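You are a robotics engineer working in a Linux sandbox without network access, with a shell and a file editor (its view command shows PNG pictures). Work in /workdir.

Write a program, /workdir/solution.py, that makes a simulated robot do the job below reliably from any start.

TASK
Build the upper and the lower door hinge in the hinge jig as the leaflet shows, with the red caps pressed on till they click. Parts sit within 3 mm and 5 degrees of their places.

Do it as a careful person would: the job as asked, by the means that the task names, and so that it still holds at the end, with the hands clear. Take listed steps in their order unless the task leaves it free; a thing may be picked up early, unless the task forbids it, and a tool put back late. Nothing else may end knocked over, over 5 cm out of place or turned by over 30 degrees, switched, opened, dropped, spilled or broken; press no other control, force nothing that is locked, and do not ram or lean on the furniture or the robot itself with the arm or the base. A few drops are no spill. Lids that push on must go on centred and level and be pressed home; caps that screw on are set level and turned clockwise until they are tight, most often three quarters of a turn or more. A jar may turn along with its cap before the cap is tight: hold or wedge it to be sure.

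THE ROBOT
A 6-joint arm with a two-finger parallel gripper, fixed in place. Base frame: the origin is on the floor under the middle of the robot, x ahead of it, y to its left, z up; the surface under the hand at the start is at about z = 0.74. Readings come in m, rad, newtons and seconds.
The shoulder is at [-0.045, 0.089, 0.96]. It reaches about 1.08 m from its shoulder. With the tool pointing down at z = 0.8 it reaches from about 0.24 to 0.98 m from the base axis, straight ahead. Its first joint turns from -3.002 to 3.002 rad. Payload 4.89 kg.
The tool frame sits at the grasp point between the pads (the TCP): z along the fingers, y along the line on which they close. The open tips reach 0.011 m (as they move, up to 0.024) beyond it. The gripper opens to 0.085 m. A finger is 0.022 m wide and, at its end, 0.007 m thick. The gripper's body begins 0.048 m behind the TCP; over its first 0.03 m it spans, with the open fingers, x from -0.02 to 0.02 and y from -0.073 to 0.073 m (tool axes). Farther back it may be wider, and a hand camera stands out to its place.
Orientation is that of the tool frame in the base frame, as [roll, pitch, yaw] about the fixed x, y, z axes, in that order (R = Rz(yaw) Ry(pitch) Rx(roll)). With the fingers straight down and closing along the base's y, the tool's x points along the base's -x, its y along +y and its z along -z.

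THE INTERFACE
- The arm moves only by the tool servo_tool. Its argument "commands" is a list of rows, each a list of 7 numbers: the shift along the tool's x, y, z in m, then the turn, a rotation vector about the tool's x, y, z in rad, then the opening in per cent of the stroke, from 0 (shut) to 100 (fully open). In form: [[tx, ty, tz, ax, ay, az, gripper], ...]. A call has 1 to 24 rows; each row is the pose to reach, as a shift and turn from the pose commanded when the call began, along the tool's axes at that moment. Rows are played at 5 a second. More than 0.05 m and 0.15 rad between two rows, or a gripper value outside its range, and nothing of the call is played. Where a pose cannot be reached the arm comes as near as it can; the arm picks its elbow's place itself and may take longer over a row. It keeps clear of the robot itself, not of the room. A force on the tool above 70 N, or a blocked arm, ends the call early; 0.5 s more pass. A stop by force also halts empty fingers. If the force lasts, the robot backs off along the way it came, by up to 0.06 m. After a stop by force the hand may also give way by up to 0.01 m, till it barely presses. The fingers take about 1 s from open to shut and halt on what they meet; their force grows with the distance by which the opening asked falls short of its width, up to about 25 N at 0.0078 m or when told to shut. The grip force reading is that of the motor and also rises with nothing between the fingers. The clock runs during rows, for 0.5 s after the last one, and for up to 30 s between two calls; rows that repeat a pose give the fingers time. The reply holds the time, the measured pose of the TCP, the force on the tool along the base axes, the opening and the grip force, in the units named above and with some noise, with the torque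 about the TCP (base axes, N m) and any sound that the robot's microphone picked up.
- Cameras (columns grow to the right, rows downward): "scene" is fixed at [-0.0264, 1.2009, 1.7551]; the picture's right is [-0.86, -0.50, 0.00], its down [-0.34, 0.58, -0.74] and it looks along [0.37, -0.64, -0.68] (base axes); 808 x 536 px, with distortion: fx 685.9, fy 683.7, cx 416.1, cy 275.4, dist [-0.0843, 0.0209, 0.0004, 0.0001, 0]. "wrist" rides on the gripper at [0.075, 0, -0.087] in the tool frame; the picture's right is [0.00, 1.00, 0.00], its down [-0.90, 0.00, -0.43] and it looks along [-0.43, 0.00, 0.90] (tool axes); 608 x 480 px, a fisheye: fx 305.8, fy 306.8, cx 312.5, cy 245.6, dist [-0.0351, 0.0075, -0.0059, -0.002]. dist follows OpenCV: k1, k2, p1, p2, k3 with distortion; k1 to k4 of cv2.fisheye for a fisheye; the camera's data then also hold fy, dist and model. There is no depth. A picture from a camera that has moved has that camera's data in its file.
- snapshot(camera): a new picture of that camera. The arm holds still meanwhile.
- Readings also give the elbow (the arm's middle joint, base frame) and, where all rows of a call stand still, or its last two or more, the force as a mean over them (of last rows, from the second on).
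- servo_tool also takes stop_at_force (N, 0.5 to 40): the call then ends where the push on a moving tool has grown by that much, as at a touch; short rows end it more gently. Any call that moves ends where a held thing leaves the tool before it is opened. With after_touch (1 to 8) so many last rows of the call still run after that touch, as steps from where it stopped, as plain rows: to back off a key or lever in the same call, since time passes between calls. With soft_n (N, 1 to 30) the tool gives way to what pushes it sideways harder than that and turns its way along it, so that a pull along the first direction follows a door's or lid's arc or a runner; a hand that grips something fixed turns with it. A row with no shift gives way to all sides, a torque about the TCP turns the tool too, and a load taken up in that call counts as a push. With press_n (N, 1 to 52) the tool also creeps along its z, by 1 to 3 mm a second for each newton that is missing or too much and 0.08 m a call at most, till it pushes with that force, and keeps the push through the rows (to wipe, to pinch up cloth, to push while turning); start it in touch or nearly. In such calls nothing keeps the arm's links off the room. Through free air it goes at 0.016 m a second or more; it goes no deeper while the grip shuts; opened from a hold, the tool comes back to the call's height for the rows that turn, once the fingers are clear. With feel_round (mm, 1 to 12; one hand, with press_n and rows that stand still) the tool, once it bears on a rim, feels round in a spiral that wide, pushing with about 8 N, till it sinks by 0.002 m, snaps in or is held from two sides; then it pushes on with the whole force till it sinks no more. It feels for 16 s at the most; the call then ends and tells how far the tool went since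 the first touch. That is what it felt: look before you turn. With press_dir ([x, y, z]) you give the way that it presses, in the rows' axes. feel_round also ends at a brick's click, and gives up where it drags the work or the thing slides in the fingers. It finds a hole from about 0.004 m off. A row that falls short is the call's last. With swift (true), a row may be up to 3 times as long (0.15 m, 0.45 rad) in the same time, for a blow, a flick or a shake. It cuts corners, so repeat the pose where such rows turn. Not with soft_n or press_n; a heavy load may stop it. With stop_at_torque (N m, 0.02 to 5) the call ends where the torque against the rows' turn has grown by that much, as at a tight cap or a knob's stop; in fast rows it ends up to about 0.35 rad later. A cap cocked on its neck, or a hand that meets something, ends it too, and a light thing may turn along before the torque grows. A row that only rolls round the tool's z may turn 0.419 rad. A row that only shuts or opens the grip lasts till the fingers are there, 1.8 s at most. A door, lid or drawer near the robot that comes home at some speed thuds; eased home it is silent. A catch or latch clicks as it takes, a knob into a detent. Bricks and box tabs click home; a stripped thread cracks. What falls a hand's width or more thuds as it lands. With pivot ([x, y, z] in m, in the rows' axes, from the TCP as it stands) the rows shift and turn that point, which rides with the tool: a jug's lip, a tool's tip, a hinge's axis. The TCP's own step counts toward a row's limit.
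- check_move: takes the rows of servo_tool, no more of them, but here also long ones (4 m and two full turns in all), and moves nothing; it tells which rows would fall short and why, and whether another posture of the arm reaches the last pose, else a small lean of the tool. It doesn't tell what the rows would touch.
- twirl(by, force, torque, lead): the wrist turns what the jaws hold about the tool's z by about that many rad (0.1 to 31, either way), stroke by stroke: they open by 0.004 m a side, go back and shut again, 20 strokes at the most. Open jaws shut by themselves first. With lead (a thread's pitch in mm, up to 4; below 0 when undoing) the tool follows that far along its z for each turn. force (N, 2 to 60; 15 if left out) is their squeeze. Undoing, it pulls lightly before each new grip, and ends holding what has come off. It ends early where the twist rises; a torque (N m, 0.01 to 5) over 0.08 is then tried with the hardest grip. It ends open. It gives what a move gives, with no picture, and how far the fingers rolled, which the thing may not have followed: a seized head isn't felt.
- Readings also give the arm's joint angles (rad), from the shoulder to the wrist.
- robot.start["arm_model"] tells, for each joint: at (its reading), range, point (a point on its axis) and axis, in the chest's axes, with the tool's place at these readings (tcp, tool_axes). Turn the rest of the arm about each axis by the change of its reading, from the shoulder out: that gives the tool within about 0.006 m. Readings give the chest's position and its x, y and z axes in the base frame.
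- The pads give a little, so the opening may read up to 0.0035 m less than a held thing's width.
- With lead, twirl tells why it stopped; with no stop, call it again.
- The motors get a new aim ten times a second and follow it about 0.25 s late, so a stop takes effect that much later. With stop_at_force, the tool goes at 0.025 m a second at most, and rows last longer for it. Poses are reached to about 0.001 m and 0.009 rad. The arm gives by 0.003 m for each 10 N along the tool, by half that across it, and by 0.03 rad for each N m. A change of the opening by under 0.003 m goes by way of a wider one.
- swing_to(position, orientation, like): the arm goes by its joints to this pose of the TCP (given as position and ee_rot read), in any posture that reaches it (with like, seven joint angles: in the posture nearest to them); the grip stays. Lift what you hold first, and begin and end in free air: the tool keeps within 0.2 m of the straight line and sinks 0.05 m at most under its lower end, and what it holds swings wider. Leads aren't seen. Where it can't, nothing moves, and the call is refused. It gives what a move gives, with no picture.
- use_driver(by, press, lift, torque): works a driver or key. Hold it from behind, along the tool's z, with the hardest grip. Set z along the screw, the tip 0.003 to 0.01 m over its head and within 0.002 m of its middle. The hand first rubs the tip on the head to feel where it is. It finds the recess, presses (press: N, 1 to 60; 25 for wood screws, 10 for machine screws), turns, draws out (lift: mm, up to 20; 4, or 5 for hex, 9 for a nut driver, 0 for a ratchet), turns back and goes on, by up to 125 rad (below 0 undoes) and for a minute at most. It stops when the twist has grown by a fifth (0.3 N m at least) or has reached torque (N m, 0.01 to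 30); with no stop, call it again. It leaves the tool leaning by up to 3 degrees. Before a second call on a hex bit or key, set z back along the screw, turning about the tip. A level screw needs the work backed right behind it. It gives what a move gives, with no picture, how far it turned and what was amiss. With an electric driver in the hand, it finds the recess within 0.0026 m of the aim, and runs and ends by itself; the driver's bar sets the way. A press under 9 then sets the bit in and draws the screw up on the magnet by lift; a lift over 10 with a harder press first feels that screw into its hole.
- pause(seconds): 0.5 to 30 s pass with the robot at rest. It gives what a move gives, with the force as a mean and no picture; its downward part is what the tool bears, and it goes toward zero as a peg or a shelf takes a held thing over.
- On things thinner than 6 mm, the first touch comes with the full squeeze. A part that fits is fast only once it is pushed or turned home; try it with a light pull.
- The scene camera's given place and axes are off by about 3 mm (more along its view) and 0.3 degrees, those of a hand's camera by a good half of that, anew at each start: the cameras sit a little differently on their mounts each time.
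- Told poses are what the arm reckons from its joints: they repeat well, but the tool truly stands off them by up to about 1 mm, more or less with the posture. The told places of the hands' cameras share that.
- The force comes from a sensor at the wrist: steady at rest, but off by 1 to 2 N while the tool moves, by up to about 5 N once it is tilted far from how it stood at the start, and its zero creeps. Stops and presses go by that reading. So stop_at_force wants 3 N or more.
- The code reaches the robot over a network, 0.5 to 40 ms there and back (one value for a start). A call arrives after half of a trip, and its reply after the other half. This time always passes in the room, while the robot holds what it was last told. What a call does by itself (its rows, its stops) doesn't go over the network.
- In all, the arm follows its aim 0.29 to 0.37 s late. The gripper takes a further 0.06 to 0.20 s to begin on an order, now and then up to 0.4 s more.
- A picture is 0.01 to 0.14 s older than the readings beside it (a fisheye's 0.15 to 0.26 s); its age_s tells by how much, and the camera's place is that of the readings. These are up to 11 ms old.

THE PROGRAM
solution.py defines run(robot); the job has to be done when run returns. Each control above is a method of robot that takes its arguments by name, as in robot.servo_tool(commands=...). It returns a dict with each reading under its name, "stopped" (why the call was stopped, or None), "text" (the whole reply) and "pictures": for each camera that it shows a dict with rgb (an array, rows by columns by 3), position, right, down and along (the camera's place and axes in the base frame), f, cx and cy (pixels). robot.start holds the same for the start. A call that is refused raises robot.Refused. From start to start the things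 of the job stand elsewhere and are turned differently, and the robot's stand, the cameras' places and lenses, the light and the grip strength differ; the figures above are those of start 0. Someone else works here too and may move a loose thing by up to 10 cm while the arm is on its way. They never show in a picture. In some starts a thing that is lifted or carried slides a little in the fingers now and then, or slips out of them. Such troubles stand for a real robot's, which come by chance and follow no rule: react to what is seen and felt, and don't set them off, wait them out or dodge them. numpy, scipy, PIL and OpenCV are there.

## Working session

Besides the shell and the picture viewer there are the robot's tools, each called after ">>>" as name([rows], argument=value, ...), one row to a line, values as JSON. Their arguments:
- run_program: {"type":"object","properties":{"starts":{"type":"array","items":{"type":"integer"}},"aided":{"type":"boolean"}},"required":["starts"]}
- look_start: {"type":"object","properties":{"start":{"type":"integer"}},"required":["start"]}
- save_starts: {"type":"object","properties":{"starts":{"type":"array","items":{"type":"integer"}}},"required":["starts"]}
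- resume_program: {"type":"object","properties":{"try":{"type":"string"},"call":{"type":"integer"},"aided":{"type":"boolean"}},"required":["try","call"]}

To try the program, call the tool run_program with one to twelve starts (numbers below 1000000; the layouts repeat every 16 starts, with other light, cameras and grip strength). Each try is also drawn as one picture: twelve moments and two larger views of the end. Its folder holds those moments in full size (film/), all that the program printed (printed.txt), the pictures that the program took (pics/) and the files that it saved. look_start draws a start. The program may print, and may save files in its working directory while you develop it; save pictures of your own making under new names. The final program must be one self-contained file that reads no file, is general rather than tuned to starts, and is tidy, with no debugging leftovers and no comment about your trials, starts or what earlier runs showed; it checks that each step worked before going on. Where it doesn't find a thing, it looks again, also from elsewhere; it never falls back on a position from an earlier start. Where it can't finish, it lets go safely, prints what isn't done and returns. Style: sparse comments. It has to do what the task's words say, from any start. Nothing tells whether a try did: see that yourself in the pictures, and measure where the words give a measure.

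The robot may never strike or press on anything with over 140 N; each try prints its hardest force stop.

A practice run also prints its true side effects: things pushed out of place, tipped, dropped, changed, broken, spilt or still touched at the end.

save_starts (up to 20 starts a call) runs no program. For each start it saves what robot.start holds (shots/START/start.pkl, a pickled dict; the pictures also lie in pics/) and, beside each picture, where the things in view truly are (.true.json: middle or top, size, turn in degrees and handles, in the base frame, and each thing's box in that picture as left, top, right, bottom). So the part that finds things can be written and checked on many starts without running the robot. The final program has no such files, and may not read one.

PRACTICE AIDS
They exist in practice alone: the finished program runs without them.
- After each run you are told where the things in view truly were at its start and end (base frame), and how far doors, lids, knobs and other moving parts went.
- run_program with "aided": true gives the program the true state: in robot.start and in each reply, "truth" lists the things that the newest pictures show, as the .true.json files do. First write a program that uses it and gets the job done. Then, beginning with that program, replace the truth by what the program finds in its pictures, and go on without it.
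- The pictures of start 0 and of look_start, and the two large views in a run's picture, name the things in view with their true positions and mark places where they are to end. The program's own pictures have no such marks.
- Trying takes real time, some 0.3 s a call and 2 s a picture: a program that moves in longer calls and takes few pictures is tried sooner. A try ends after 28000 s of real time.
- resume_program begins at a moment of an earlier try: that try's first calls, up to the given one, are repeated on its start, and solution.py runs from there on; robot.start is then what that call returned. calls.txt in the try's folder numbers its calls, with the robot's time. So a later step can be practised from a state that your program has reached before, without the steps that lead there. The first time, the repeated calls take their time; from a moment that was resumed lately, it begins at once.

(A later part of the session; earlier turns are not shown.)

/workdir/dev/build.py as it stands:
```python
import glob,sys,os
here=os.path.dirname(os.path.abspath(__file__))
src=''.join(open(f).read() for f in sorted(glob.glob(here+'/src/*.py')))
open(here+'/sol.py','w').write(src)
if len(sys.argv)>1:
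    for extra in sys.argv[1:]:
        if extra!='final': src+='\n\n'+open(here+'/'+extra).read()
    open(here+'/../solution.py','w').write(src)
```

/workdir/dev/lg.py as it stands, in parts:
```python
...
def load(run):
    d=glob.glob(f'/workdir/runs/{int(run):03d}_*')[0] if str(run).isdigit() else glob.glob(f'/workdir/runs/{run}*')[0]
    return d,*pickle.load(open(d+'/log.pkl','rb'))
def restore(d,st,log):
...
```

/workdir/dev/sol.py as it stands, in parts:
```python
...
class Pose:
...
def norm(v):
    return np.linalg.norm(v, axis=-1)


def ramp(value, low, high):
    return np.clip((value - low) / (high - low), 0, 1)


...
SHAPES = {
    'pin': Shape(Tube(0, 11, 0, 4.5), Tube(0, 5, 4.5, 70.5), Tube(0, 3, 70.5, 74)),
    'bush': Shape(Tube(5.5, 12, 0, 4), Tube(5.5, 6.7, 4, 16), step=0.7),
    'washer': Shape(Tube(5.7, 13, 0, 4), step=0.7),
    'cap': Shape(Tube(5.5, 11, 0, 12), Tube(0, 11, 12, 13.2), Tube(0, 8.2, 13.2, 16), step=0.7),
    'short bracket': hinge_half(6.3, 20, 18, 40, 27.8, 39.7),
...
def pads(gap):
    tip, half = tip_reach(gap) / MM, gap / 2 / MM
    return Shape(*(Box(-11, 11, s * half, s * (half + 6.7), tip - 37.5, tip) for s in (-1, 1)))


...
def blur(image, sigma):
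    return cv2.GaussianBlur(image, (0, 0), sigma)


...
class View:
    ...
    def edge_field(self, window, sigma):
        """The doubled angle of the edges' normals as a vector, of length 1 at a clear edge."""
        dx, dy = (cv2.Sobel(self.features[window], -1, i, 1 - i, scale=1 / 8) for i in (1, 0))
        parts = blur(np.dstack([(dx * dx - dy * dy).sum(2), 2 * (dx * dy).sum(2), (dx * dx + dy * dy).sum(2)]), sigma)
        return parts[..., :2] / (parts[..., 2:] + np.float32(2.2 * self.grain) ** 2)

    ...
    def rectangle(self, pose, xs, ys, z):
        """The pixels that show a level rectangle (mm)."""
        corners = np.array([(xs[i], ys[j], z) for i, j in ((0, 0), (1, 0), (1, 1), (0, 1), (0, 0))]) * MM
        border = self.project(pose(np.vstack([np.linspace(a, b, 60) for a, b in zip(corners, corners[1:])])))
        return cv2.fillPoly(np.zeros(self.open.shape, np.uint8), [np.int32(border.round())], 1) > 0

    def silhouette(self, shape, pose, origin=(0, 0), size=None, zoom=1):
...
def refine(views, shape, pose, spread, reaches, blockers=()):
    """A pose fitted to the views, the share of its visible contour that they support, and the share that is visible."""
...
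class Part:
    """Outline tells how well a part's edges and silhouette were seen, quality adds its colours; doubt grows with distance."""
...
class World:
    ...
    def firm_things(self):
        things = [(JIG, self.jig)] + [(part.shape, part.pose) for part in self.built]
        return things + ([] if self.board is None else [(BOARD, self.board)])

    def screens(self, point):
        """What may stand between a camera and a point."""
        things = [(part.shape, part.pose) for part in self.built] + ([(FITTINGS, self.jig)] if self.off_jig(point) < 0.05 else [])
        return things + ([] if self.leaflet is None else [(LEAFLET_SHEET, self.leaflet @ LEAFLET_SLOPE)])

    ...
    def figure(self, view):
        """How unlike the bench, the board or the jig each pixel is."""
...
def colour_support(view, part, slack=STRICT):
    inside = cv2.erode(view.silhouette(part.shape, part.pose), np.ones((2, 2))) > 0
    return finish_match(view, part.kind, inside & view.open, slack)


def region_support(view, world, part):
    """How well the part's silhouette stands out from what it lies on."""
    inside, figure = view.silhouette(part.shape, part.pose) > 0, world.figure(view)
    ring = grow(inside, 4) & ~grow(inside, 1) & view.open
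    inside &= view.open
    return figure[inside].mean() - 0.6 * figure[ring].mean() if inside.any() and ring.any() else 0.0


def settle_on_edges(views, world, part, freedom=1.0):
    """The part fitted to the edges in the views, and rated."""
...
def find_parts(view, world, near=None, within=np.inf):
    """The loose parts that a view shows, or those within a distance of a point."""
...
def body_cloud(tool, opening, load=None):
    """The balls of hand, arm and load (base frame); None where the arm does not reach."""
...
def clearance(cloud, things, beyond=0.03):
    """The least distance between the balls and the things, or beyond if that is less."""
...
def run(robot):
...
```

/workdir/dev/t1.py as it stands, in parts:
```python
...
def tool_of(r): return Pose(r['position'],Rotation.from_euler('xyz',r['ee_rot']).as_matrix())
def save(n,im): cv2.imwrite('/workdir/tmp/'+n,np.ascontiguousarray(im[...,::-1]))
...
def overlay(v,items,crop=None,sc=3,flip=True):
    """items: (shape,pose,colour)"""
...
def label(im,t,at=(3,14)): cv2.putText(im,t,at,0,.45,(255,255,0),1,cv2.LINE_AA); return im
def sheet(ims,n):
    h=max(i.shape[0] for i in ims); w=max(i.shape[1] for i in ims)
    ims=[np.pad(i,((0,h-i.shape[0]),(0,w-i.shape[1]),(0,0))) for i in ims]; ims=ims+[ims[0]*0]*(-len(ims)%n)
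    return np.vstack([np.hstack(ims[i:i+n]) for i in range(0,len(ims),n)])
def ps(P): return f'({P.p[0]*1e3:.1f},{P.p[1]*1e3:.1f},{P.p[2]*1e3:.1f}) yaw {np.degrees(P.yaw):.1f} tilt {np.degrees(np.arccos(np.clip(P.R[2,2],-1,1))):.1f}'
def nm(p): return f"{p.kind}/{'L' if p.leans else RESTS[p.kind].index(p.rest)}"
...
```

```bash
cd /workdir/dev; cat > t33.py <<'E'
"""t33.py RUN call : hand at the stop of a take, drawn into the earlier views"""
from lg import *
d,log,views,start=load(sys.argv[1]); c=int(sys.argv[2])
st=[v for v in views if v['call']<c][-2:]
ims=[]
for s in st:
    v,w=restore(d,s,log)
    r=log[c-1][2]; T=tool_of(r); print(r['text'])
    im=overlay(v,[(p.shape,p.pose,(255,0,255)) for p in w.loose if norm(p.middle-T.p)<.1]+[(pads(r['finger_gap']),T,(0,255,255))],110,2.5)
    ims.append(im)
cl=body_cloud(T,r['finger_gap']); print('lowest',(cl[:,2]-cl[:,3]).min(),'bench',w.bench)
for p in w.loose:
    if norm(p.middle-T.p)<.15: print(nm(p),clearance(cl,[(p.shape,p.pose)]))
print('firm',[clearance(cl,[t]) for t in w.firm_things()])
print(log[c-1][1])
save('a.png',sheet(ims,2))
E
python t33.py 010_start68 93
```

```text
t: 278.2
position: [0.5553, 0.4111, 0.7909]
ee_rot: [-3.059, 0.777, 1.806]
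force: [0.0, 2.6, 0.4]
torque: [-0.19, 0.03, -0.05]
finger_gap: 0.0137
grip_force: 0.0
joint angles: [0.705, 0.876, 0.0, 1.293, 1.669, 2.197, 2.241]
elbow: [0.304, 0.2172, 1.2321]
joints allow a turn about the tool's z of: [0.698, -5.236]
chest position: [0.0001, 0.0, 0.96]
chest axes: [[1.0, 0.0, 0.0], [0.0, 1.0, 0.0], [0.0, 0.0, 1.0]]
stopped in row 2: the force on the tool changed by as much as was asked; the commanded pose now lies on the row's line, as far along as the tool got
t: 278.2
position: [0.5553, 0.4111, 0.7909]
ee_rot: [-3.059, 0.777, 1.806]
force: [0.0, 2.6, 0.4]
torque: [-0.19, 0.03, -0.05]
finger_gap: 0.0137
grip_force: 0.0
joint angles: [0.705, 0.876, 0.0, 1.293, 1.669, 2.197, 2.241]
elbow: [0.304, 0.2172, 1.2321]
joints allow a turn about the tool's z of: [0.698, -5.236]
chest position: [0.0001, 0.0, 0.96]
chest axes: [[1.0, 0.0, 0.0], [0.0, 1.0, 0.0], [0.0, 0.0, 1.0]]
stopped in row 2: the force on the tool changed by as much as was asked; the commanded pose now lies on the row's line, as far along as the tool got
lowest 0.7650544186046068 bench 0.7394685173397193
bush/0 0.03
bush/1 0.03
short bracket/L 0.001506164303814811
firm [np.float64(0.01384929510897401), 0.03, 0.03, np.float64(0.02687924069953317)]
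{'commands': [[0.016022682063413562, 0.0013274541732848366, 0.016099517008108744, 0.0003550549008081382, -0.0005721775374795984, 0.0005503255422751869, 15.294117647058822], [0.032045364126827236, 0.0026549083465696732, 0.03219903401621749, 0.0007101098016162637, -0.0011443550749591419, 0.0011006510845503721, 15.294117647058822], [0.032045364126827236, 0.0026549083465696732, 0.03219903401621749, 0.0007101098016162637, -0.0011443550749591419, 0.0011006510845503721, 15.294117647058822]], 'stop_at_force': 6}
```

View /workdir/tmp/a.png

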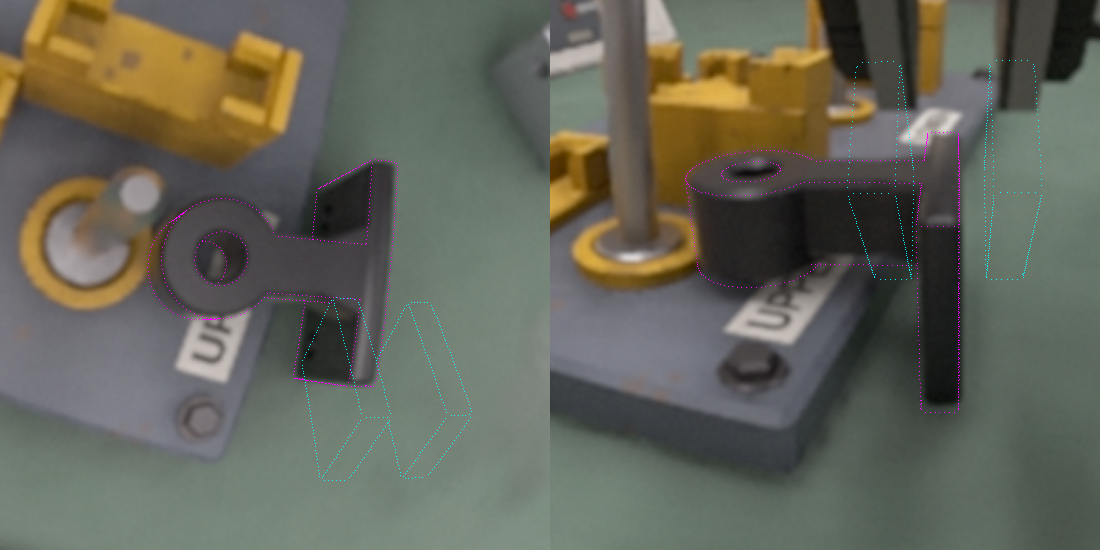

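```bash
cd /workdir/dev; grep -n "^\[\(29[5-9]\|3[0-4][0-9]\) " ../runs/010_start76/printed.txt | cut -c1-200 | head -24; python lg.py 010_start76 305 320 0.2 | cut -c1-330
```

```text
117:[295   667s] find_in_jig bush lower: [ 0.3  0.3 -0. ] seated ERR [-0.1  0.1  0.3] tilt -0 
118:[295   667s] work_on === DONE bush of the lower hinge 
119:[297   670s] seek short leaf/0 (715.1,-16.3,757.1) y33.5 t0.0 q0.80 ERR [-0.1  0.3  0.9] tilt -0 yaw 0 <2.0s>
120:[303   681s] take plan c0.29 w48 pick (699.0,8.0,775.2) y123.5 t180.0 o62 jig (580.4,245.9,819.5) y-90.2 t180.0 gap 48.0 
121:[305   689s]    HEARD heard: thud
122:[305   689s] CHAOS drop short leaf near jig xy [-23.   0. 142.]
123:[307   692s] TROUBLE in confirm_load it slipped from the fingers
124:[311   699s] find_in_jig leaf upper: None ERR [ 28.5 -80.  -34.5] tilt 168 yaw -31 
125:[311   699s] inspect perched False <4.6s>
126:[315   709s] look_round bush/2 (681.0,226.6,749.5) y-74.5 t111.8 q0.88 bush/1 (577.5,405.6,757.5) y89.0 t180.0 q0.71 
127:[315   709s] recover RECOVERED <6.5s>
128:[327   726s] find_board [(645.2,482.3,740.0) y-90.6 t0.0, 0.9995] 
129:[327   726s] find_leaflet [(799.7,91.2,740.0) y-96.9 t0.0, 0.8680] 
130:[327   726s] survey bush/1 bush/2 cap/0 cap/0 longlea/0 washer/0 washer/0 <54.2s>
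131:[339   779s] find_board [(643.2,483.7,740.0) y-90.2 t0.0, 0.9662] 
132:[339   779s] find_leaflet [(797.1,94.4,740.0) y-96.7 t0.0, 0.7432] 
133:[339   779s] survey bush/1 bush/2 cap/0 cap/0 longlea/0 washer/0 washer/0 <61.9s>
134:[339   779s] TROUBLE in seek it is nowhere to be seen
135:[343   817s] look_round  <4.3s>
136:[343   817s] recover RECOVERED <4.3s>
305 t689 rows10  [580.7 245.4 880.2] [-180.    -0.3  -90.2] f [0.6, -0.6, 0.8] gap 68.5  thud
306 t690 rows2  [580.6 245.6 910.3] [-180.    -0.3  -90.2] f [0.1, -0.1, 0.1] gap 68.5  
307 t692 rows3  [580.6 245.6 910.2] [-180.    -0.3  -90.2] f [0.6, -0.2, 0.1] gap 0.0  
308 t694 rows5  [611.1 248.1 904.1] [ 1.798e+02  1.000e-01 -1.115e+02] f [0.2, 0.0, 0.4] gap 85.1  
309 snap look_at | pin [580 154 791] y69 t0; short bracket [595 290 780] y-90 t0; short leaf [609 195 767] y149 t168; flanged bush [681 227 749] y-35 t113; flanged bush [580 154 788] y37 t0; pin [580 290 791] y-59 t0; long bracket [605 154 780] y-90 t0; flanged bush [580 290 788] y0 t0; flanged bush [577 406 758] y-91 t180; red 
310 t699 rows20  [610.9 166.7 904.9] [179.7   0.  111.1] f [0.0, 0.1, 0.0] gap 85.1  
311 snap look_at | pin [580 154 791] y69 t0; short bracket [595 290 780] y-90 t0; short leaf [609 195 767] y149 t168; flanged bush [681 227 749] y-35 t113; flanged bush [580 154 788] y37 t0; pin [580 290 791] y-59 t0; long bracket [605 154 780] y-90 t0; flanged bush [580 290 788] y0 t0
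312 t704 rows3  [598.7 198.4 902.2] [179.7   0.  111.1] f [0.3, -0.3, 0.3] gap 85.1  
313 snap look_at | pin [580 154 791] y69 t0; short bracket [595 290 780] y-90 t0; short leaf [609 195 767] y149 t168; flanged bush [681 227 749] y-35 t113; flanged bush [580 154 788] y37 t0; pin [580 290 791] y-59 t0; long bracket [605 154 780] y-90 t0; flanged bush [580 290 788] y0 t0; red locking cap [738 330 748] y166 t0
314 t709 rows19  [607.2 287.7 901.5] [ 180.    -0.3 -123.1] f [0.6, -0.7, 0.5] gap 85.1  
315 snap look_at | pin [580 154 791] y69 t0; short bracket [595 290 780] y-90 t0; short leaf [609 195 767] y149 t168; flanged bush [681 227 749] y-35 t113; flanged bush [580 154 788] y37 t0; pin [580 290 791] y-59 t0; long bracket [605 154 780] y-90 t0; flanged bush [580 290 788] y0 t0; flanged bush [577 406 758] y-91 t180; red 
316 t716 rows19  [513.  378.1 901.5] [-179.9    0.   111.1] f [0.5, -0.8, 0.8] gap 85.1  
317 snap look_at | short bracket [595 290 780] y-90 t0; pin [580 290 791] y-59 t0; flanged bush [580 290 788] y0 t0; flanged bush [577 406 758] y-91 t180; nylon washer [644 509 761] y-91 t0; red locking cap [444 461 748] y-26 t0; peg board [644 483 753] y-91 t0
318 t718 rows6  [687.  378.4 900.8] [-1.799e+02 -1.000e-01  1.111e+02] f [0.0, 0.0, 0.5] gap 85.1  
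319 snap look_at | short bracket [595 290 780] y-90 t0; short leaf [609 195 767] y149 t168; flanged bush [681 227 749] y-35 t113; nylon washer [645 561 761] y-91 t0; pin [580 290 791] y-59 t0; flanged bush [580 290 788] y0 t0; flanged bush [577 406 758] y-91 t180; nylon washer [644 509 761] y-91 t0; red locking cap [738 330 748]
320 t720 rows7  [698.7 180.  901. ] [-1.799e+02 -1.000e-01  1.111e+02] f [-0.1, -0.1, 0.3] gap 85.1  
```

```bash
cd /workdir/dev; python build.py; time python t21.py 010_start76 313 0.609 0.195 0.06 | cut -c1-200 | head -40
```

```text
blob [321. 204.] 253 [] [ 0.16  0.23 -0.98 -0.6 ]
blob [308. 239.] 140 [] [ 0.24  0.17 -1.03 -0.71]
real	0m1.632s
user	0m1.608s
sys	0m0.190s
```

View /workdir/tmp/a.png

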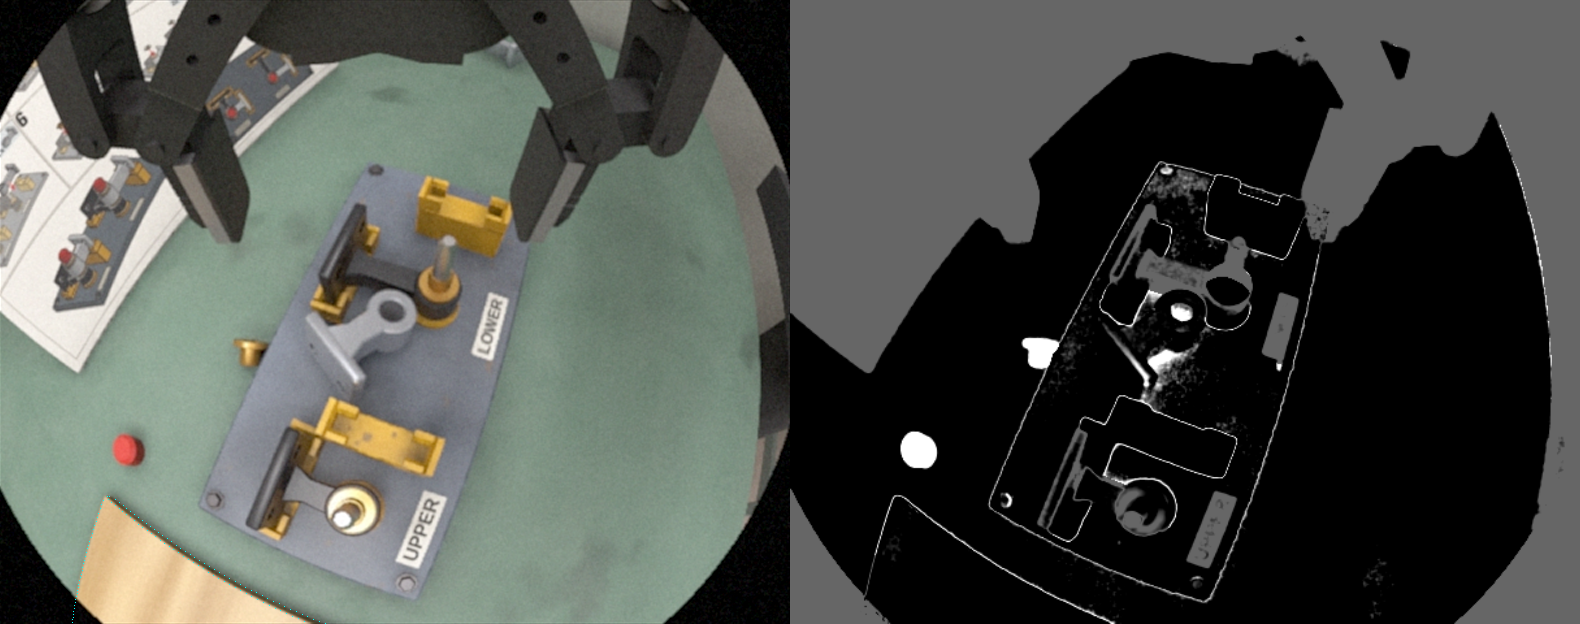

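```bash
cd /workdir/dev; cat > t34.py <<'E'
"""t34.py RUN calls : colour maps relative to the jig plate"""
from lg import *
d,log,views,start=load(sys.argv[1]); rows=[]
def cm(a,lo,hi): return cv2.applyColorMap((ramp(a,lo,hi)*255).astype(np.uint8),cv2.COLORMAP_TURBO)[...,::-1]
for c in map(int,sys.argv[2:]):
    st=[v for v in views if v['call']==c][0]; v,w=restore(d,st,log)
    top=v.rectangle(w.jig,(-110,175),(-53,88),0)&v.open
    maps=np.dstack([v.red,v.blue,v.light]); u=np.median(maps[top],0); print(u,v.grain)
    y,x=np.nonzero(top); sl=np.s_[max(y.min()-10,0):y.max()+10,max(x.min()-10,0):x.max()+10]
    e=norm(v.edge_field(np.s_[:,:],0.8))
    ims=[v.rgb[...,:3],cm(blur(v.red,1)-u[0],-.15,.15),cm(blur(v.blue,1)-u[1],-.15,.15),cm(v.light-u[2],-.8,.8),cm(e,0,1),cm(w.figure(v),0,1)]
    rows+=[np.ascontiguousarray(i[sl][::-1,::-1]) for i in ims]
save('a.png',sheet(rows,6))
E
python t34.py 010_start76 309 311 313
```

```text
[ 0.1720686   0.18434048 -0.12277079] 1.1594396591186524
[ 0.17773843  0.19334555 -0.16265678] 1.228600311279297
[ 0.18063259  0.19065928 -0.16944718] 1.2308515548706056
```

View /workdir/tmp/a.png

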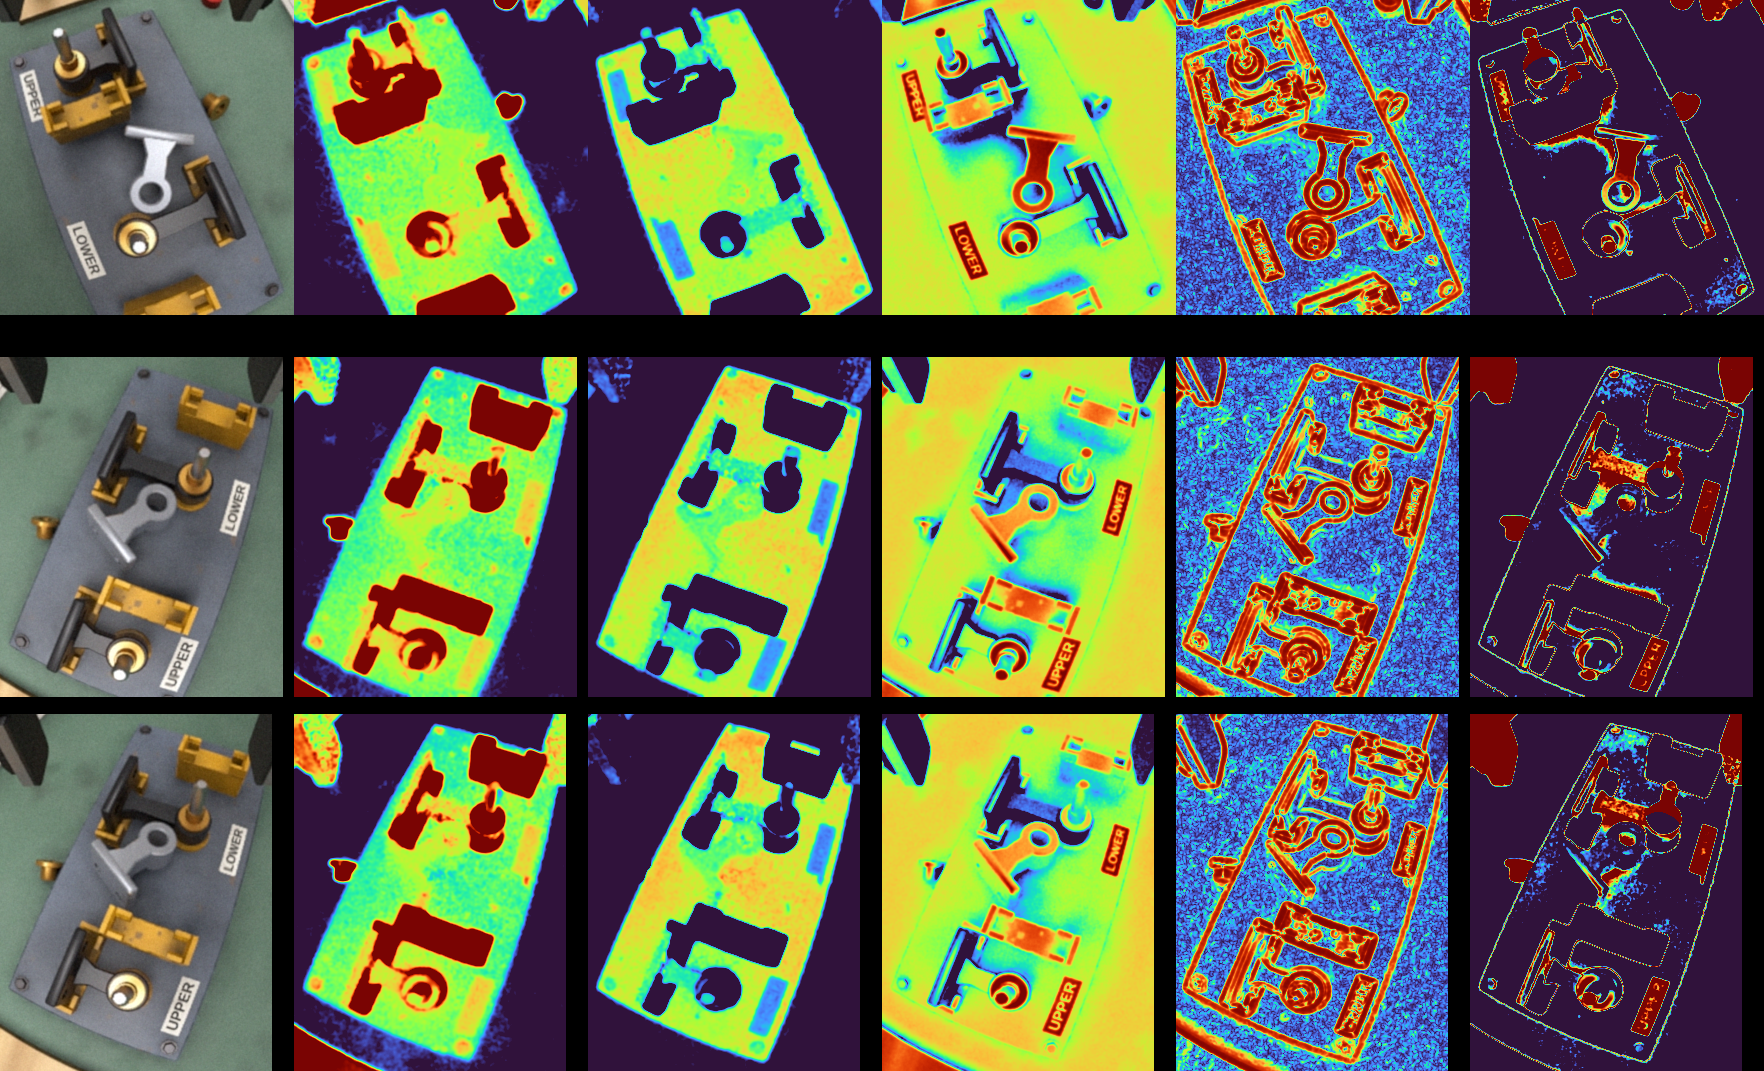

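```bash
cd /workdir/dev; cat > t35.py <<'E'
from lg import *
import sol,cProfile,pstats
d,log,views,start=load('010_start68'); c=89
st=[v for v in views if v['call']==c][0]; v,w=restore(d,st,log)
w.views=[restore(d,s,log)[0] for s in [s for s in views if s['call']<c and s['by']=='look_at'][-8:]]
og=sol.guesses
import time
def g(view,world,patch,pixels,ways):
    t=time.time(); r=list(og(view,world,patch,pixels,ways)); print('blob',np.mean(pixels[::-1],1).round(),len(pixels[0]),len(ways),patch.size,round(patch.zoom,2),f'{time.time()-t:.1f}s',[(nm(p),round(p.quality,2)) for p in sorted(r,key=lambda p:-p.quality)[:3]]); return r
sol.guesses=g
print(w.astray)
cProfile.run("F=sol.find_parts(v,w,np.array([.585,.383,.75]),.15)",'/tmp/p')
pstats.Stats('/tmp/p').sort_stats('cumtime').print_stats(14)
for p in F: print('=>',nm(p),ps(Pose(p.middle,p.pose.R)),f'q{p.quality:.2f} d{p.doubt:.2f}')
E
python t35.py | cut -c1-170
```

```text
{'short bracket'}
blob [ 76. 212.] 2708 8 [155 155] 0.74 0.6s [('washer/0', np.float64(0.66)), ('long leaf/0', np.float64(0.66)), ('short leaf/0', np.float64(0.49))]
blob [ 76. 212.] 2708 19 [155 155] 0.74 2.7s [('long leaf/1', np.float64(0.58)), ('short leaf/1', np.float64(0.47)), ('bush/3', np.float64(0.42))]
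blob [ 76. 212.] 2708 121 [155 155] 0.74 17.8s [('short bracket/L', np.float64(0.4)), ('short bracket/L', np.float64(0.35)), ('short bracket/L', np.float64(0.34))]
blob [171. 131.] 2791 4 [146 146] 0.56 0.3s [('bush/1', np.float64(0.22)), ('bush/0', np.float64(0.18))]
blob [171. 131.] 2791 10 [146 146] 0.56 1.3s [('short bracket/1', np.float64(0.34)), ('short bracket/3', np.float64(0.3)), ('short bracket/4', np.float64(0.28))]
blob [171. 131.] 2791 121 [146 146] 0.56 16.4s [('short bracket/L', np.float64(0.47)), ('short bracket/L', np.float64(0.42)), ('short bracket/L', np.float64(0.4))]
blob [273. 186.] 561 0 [126 126] 0.52 0.0s []
blob [273. 186.] 561 0 [126 126] 0.52 0.0s []
Thu Dec 24 00:34:39 2026    /tmp/p

         5862455 function calls (5862413 primitive calls) in 44.018 seconds

   Ordered by: cumulative time
   List reduced from 327 to 14 due to restriction <14>

   ncalls  tottime  percall  cumtime  percall filename:lineno(function)
        1    0.000    0.000   44.018   44.018 {built-in method builtins.exec}
        1    0.000    0.000   44.017   44.017 <string>:1(<module>)
        1    0.003    0.003   44.017   44.017 /workdir/dev/sol.py:987(find_parts)
        8    0.001    0.000   39.104    4.888 /workdir/dev/t35.py:8(g)
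      288    0.235    0.001   39.099    0.136 /workdir/dev/sol.py:965(guesses)
     9942    1.671    0.000   37.527    0.004 /workdir/dev/sol.py:704(slide)
     9942   21.042    0.002   21.042    0.002 {matchTemplate}
    10891    1.122    0.000   10.192    0.001 /workdir/dev/sol.py:167(contour)
    14012    0.373    0.000    5.434    0.000 /workdir/dev/sol.py:162(hides)
       76    0.006    0.000    4.696    0.062 /workdir/dev/sol.py:934(settle_on_edges)
       27    0.006    0.000    4.476    0.166 /workdir/dev/sol.py:994(fitted)
       76    0.004    0.000    4.151    0.055 /workdir/dev/sol.py:682(refine)
       10    0.001    0.000    3.988    0.399 /workdir/dev/sol.py:949(settle_in_depth)
   489653    3.966    0.000    3.966    0.000 {method 'reduce' of 'numpy.ufunc' objects}


=> long leaf/0 (472.4,278.9,756.9) yaw -38.8 tilt 0.1 q0.68 d0.29
=> short bracket/L (585.8,383.8,757.8) yaw -79.6 tilt 177.0 q0.61 d0.20
```

```bash
cd /workdir/dev; python cs.py 10 70 76 | cut -c1-700; grep -n "^\[ \?\([3-9][0-9]\|1[0-4][0-9]\) " ../runs/010_start70/printed.txt | grep -v "find_board\|find_leaflet" | cut -c1-210 | head -50
```

```text
## 010_start70 Both hinges are built. [535  1656s] cpu 904 rss 289
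  31: drop pin [-68 0 91 ] seek43/0 jig OK 56
  73: in take it is no longer where it was S S !119: is nowhere to be seen seek126/1 !131: fingers met something seek142/1 spot STOP stopped  !150:ipped from the fingers S S seek197/1 jig OK 211
  285: in confirm_load it slipped from the fingers seek296/0 jig STOP stopped  !303:ipped from the fingers seek314/0 jig OK 327
  339: drop long leaf [100 -0 139 ] seek358/0(e2,t90) !363: fingers met something seek381/4(e3,t7) spot seek396/0 STOP stopped  !402:ipped from the fingers seek410/0 jig OK 424
  432: in confirm_load it slipped from the fingers STOP stopped  seek439/1 jig OK 453
## 010_start76 Stopped: at the leaf of the upper hinge, it is nowhere to be seen. Not done: leaf of the u [437  1147s] cpu 561 rss 315
  31: drop pin [-124 -50 162 ] seek44/0 jig OK 57
  112: in take it is no longer where it was seek121/0 jig OK 135
  177: drop bush [ 68 -0 120 ] seek192/2 STOP stopped  !199:ipped from the fingers seek210/2 STOP stopped  !217:ipped from the fingers seek227/2 plan_transfer !227: hand cannot get at it seek238/2 plan_transfer !238: hand cannot get at it seek249/1 spot seek265/2 spot seek280/0 jig OK 295
  305: drop short leaf [-23 0 142 ] S S !339: is nowhere to be seen S S !367: is nowhere to be seen S S !399: is nowhere to be seen S S !427: is nowhere to be seen
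12:[ 31    73s] CHAOS drop pin near jig xy [-68.   0.  91.]
13:[ 33    76s] TROUBLE in confirm_load it slipped from the fingers
14:[ 37    84s] find_in_jig pin upper: None ERR [ -75.6 -168.9  -43. ] tilt 95 
15:[ 37    84s] inspect perched False <5.1s>
16:[ 41    94s] look_round  <5.1s>
17:[ 41    94s] recover RECOVERED <10.1s>
18:[ 43   104s] seek pin/0 (480.3,507.7,787.0) y-0.0 t0.0 q0.80 ERR [-0.3  0.3  0. ] tilt -0 
19:[ 49   113s] take plan c0.00 w10 pick (480.3,507.7,820.9) y-150.0 t180.0 o24 jig (580.6,240.0,824.9) y179.7 t179.9 gap 9.9 
20:[ 51   116s] in hand [-0.   0.   0.1] -0.4deg q0.65 ERR [-1.1 -0.3  0. ] tilt -0
21:[ 53   120s] lower short -0.3 off [-0.1 -0.3] f[-0.5  0.1  0.5] 
22:[ 56   123s] find_in_jig pin upper: [-0.2  0.1 -0.4] seated ERR [-0.6  0.1 -0. ] tilt -0 
23:[ 56   123s] work_on === DONE pin of the upper hinge 
26:[ 68   136s] survey bush/0 bush/0 bush/1 bush/1 cap/0 cap/0 longbra/0 longlea/0 pin/1 shortbr/0 shortle/0 washer/0 washer/0 <29.4s>
27:[ 70   167s] seek pin/1 (505.8,71.1,747.9) y-111.3 t95.5 q0.55 ERR [-0.8 -0.1  0.1] tilt -0 <33.2s>
28:[ 73   181s] TROUBLE in take it is no longer where it was
29:[ 79   194s] look_round pin/1 (505.7,71.6,748.0) y-110.6 t95.3 q0.62 <10.6s>
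30:[ 79   194s] recover RECOVERED <10.6s>
31:[ 85   217s] look_round  <7.2s>
34:[ 99   249s] survey bush/1 bush/1 bush/0 bush/0 cap/0 cap/0 longbra/0 longlea/0 pin/1 pin/1 pin/1 shortbr/0 shortle/0 washer/0 washer/0 <56.3s>
35:[106   297s] look_round  <16.4s>
38:[119   338s] survey bush/1 bush/1 bush/0 bush/0 cap/1 cap/0 longbra/0 longlea/0 shortbr/0 shortle/0 washer/0 washer/0 <40.2s>
39:[119   338s] TROUBLE in seek it is nowhere to be seen
40:[124   378s] look_round  <12.4s>
41:[124   378s] recover RECOVERED <12.4s>
42:[126   394s] seek pin/1 (506.0,71.6,748.1) y-111.4 t95.2 q0.69 ERR [-1.  -0.6 -0.1] tilt -0 <12.5s>
43:[131   423s] TROUBLE in take the fingers met something
44:[136   432s] find_in_jig pin upper: [-0.6  1.1  0.1] seated ERR [-0.6  0.1 -0. ] tilt -0 
45:[136   432s] find_in_jig pin lower: None ERR [-74.9 -33.9 -43.1] tilt 95 
46:[136   432s] inspect perched False <10.0s>
47:[140   449s] look_round pin/L (508.6,71.2,753.2) y-111.2 t92.4 q0.54 <20.2s>
48:[140   449s] recover RECOVERED <30.3s>
49:[142   473s] seek pin/1 (505.9,71.3,748.0) y-110.7 t95.3 q0.74 ERR [-0.9 -0.3 -0. ] tilt -0 <9.4s>
50:[149   508s] take plan c3.85 w10 pick (501.0,58.3,765.7) y69.3 t179.9 o19 SPOT (335.6,545.1,765.7) y165.0 t180.0 gap 9.7 
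```

```bash
cd /workdir/dev; cat > t36.py <<'E'
"""t36.py RUN kind x y calls: crops round a place with figure, and the rating of the truth"""
from lg import *
from t8 import truth_pose
d,log,views,start=load(sys.argv[1]); kind=sys.argv[2]; at=np.array([float(sys.argv[3]),float(sys.argv[4]),.75]); ims=[]
for c in map(int,sys.argv[5:]):
    st=[v for v in views if v['call']==c][0]; v,w=restore(d,st,log)
    ps_=[p for s in views if abs(s['call']-c)<30 and s['world'] for p in s['world']['loose'] if p[0]==kind and norm((Pose(p[2],p[3])(SHAPES[kind].middle)-at)[:2])<.02]
    a,b,p,R,q,di=max(ps_,key=lambda p:p[4]); part=Part(a,b,Pose(p,R))
    r=settle_on_edges([v],w,part,.5)
    _,share,seen=refine([v],r.shape,r.pose,np.full(6,1e-5),(2,),w.screens(r.middle))
    ins=(cv2.erode(v.silhouette(r.shape,r.pose),np.ones((2,2)))>0)&v.open
    print(c,st['by'],nm(r),f'q{r.quality:.2f} out{r.outline:.2f} share{share:.2f} seen{seen:.2f} col{colour_support(v,r):.2f} reg{region_support(v,w,r):.2f} grain{v.grain:.1f}',ins.any() and np.r_[np.percentile(v.red[ins], 70), np.percentile(v.blue[ins], 30), np.percentile(v.light[ins], (15, 85))].round(2))
    ims.append(label(overlay(v,[(r.shape,r.pose,(255,0,255))],90,2),str(c)))
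    v.rgb=np.dstack([np.uint8(w.figure(v)*255)]*3); ims.append(overlay(v,[(r.shape,r.pose,(255,0,255))],90,2))
save('a.png',sheet(ims[::2]+ims[1::2],len(ims)//2))
E
python t36.py 010_start70 pin .506 .071 70 73 79 126 128; python lg.py 010_start70 128 131 | cut -c1-200;  python lg.py 010_start70 147 151 | cut -c1-200
```

```text
70 look_at pin/1 q0.55 out0.55 share0.46 seen1.00 col1.00 reg0.72 grain1.0 [ 0.21  0.08 -0.39  0.53]
73 take pin/1 q0.44 out0.44 share0.35 seen0.73 col1.00 reg0.66 grain1.0 [ 0.24  0.07 -0.26  0.65]
79 look_at pin/1 q0.62 out0.62 share0.54 seen1.00 col1.00 reg0.77 grain1.0 [ 0.2   0.09 -0.3   0.57]
126 look_at pin/1 q0.69 out0.69 share0.65 seen1.00 col1.00 reg0.77 grain1.0 [ 0.22  0.07 -0.47  0.48]
128 t419 rows4  [504.3  66.3 804.1] [-180.    37.4   69.2] f [0.1, 0.5, 1.7] gap 19.1  
129 snap take | short leaf [472  17 758] y105 t0; pin [505  71 748] y-23 t95
130 t421 rows2  [503.8  66.7 796.8] [-180.    36.5   68.8] f [0.0, -0.4, 1.8] gap 19.1  
131 t423 rows2 {'stop_at_force': 6} [504.7  66.6 772.9] [-180.    36.4   68.7] f [0.2, -0.2, 1.3] gap 19.1 stopped in row 2: the force on the tool changed by 
147 t504 rows2 {'stop_at_force': 6} [500.8  58.4 765.1] [-180.     0.6   69.1] f [-0.7, -0.6, -0.3] gap 19.6  
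148 t506 rows3  [500.8  58.5 764.9] [-179.9    0.6   69.1] f [-0.3, -0.4, -0.2] gap 9.9  
149 t508 rows6  [500.7  58.5 840. ] [-179.9    0.7   69.1] f [-0.9, -0.5, -0.7] gap 9.7  
150 t510 rows19  [448.  402.6 840. ] [-179.6    0.5  136.1] f [-1.7, -0.2, 0.0] gap 0.0 stopped in row 12: the held thing left the tool; t thud
151 t512 rows4  [450.6 399.1 869.2] [-179.6    0.6  135.5] f [-0.2, -0.2, -0.7] gap 0.0  Traceback (most recent call last):
  File "/workdir/dev/t36.py", line 6, in <module>
    st=[v for v in views if v['call']==c][0]; v,w=restore(d,st,log)
       ~~~~~~~~~~~~~~~~~~~~~~~~~~~~~~~~~~^^^
IndexError: list index out of range
```

View /workdir/tmp/a.png

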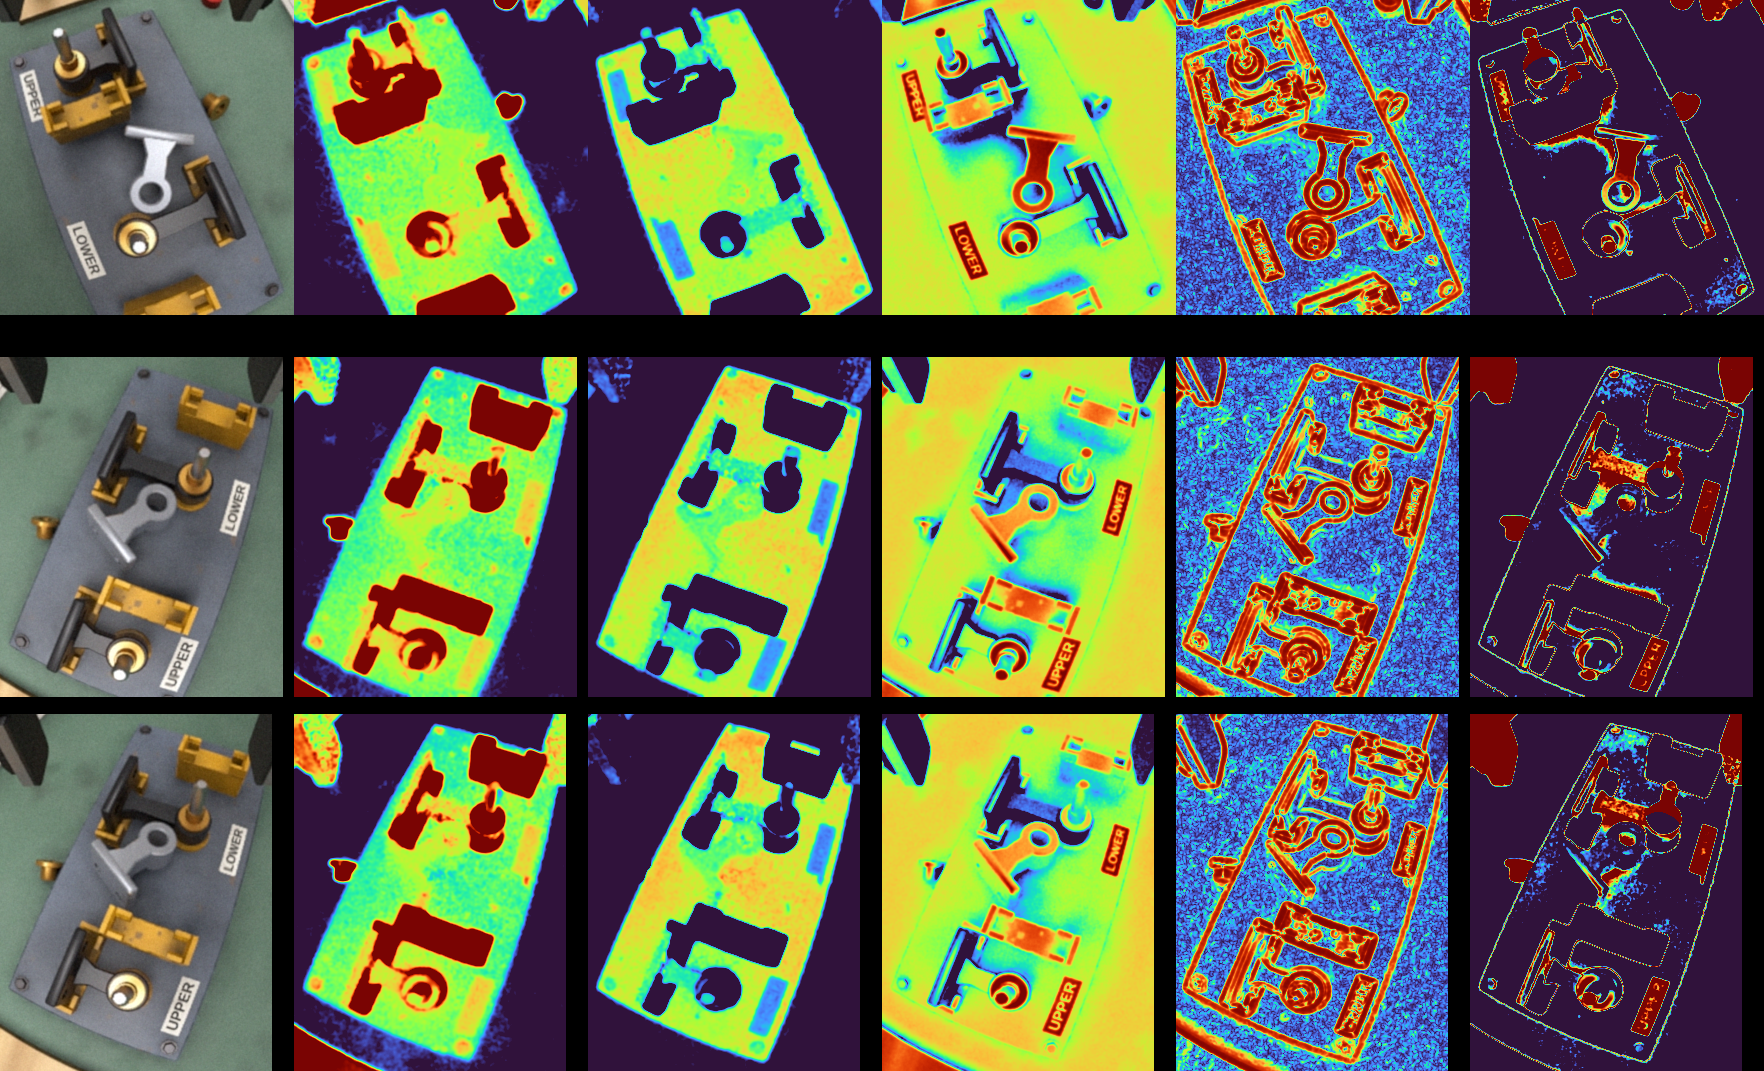

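```bash
cd /workdir/dev; python t36.py 010_start70 pin .506 .071 70 73 79 129 >/dev/null; cp ../tmp/a.png ../tmp/b.png; python t33.py 010_start70 131 | tail -7 | head -6; python - <<'E'
import cv2,numpy as np
a=cv2.imread('/workdir/tmp/a.png');b=cv2.imread('/workdir/tmp/b.png')
w=max(a.shape[1],b.shape[1]); cv2.imwrite('/workdir/tmp/a.png',np.vstack([np.pad(x,((0,0),(0,w-x.shape[1]),(0,0))) for x in (b,a)]))
E
```

```text
chest axes: [[1.0, 0.0, 0.0], [0.0, 1.0, 0.0], [0.0, 0.0, 1.0]]
stopped in row 2: the force on the tool changed by as much as was asked; the commanded pose now lies on the row's line, as far along as the tool got
lowest 0.7468274551999586 bench 0.7400694995916456
short leaf/1 0.013497756814046113
pin/1 0.0036192075688796124
firm [np.float64(0.002515099175755078), np.float64(0.022650684992366426), 0.03]
```

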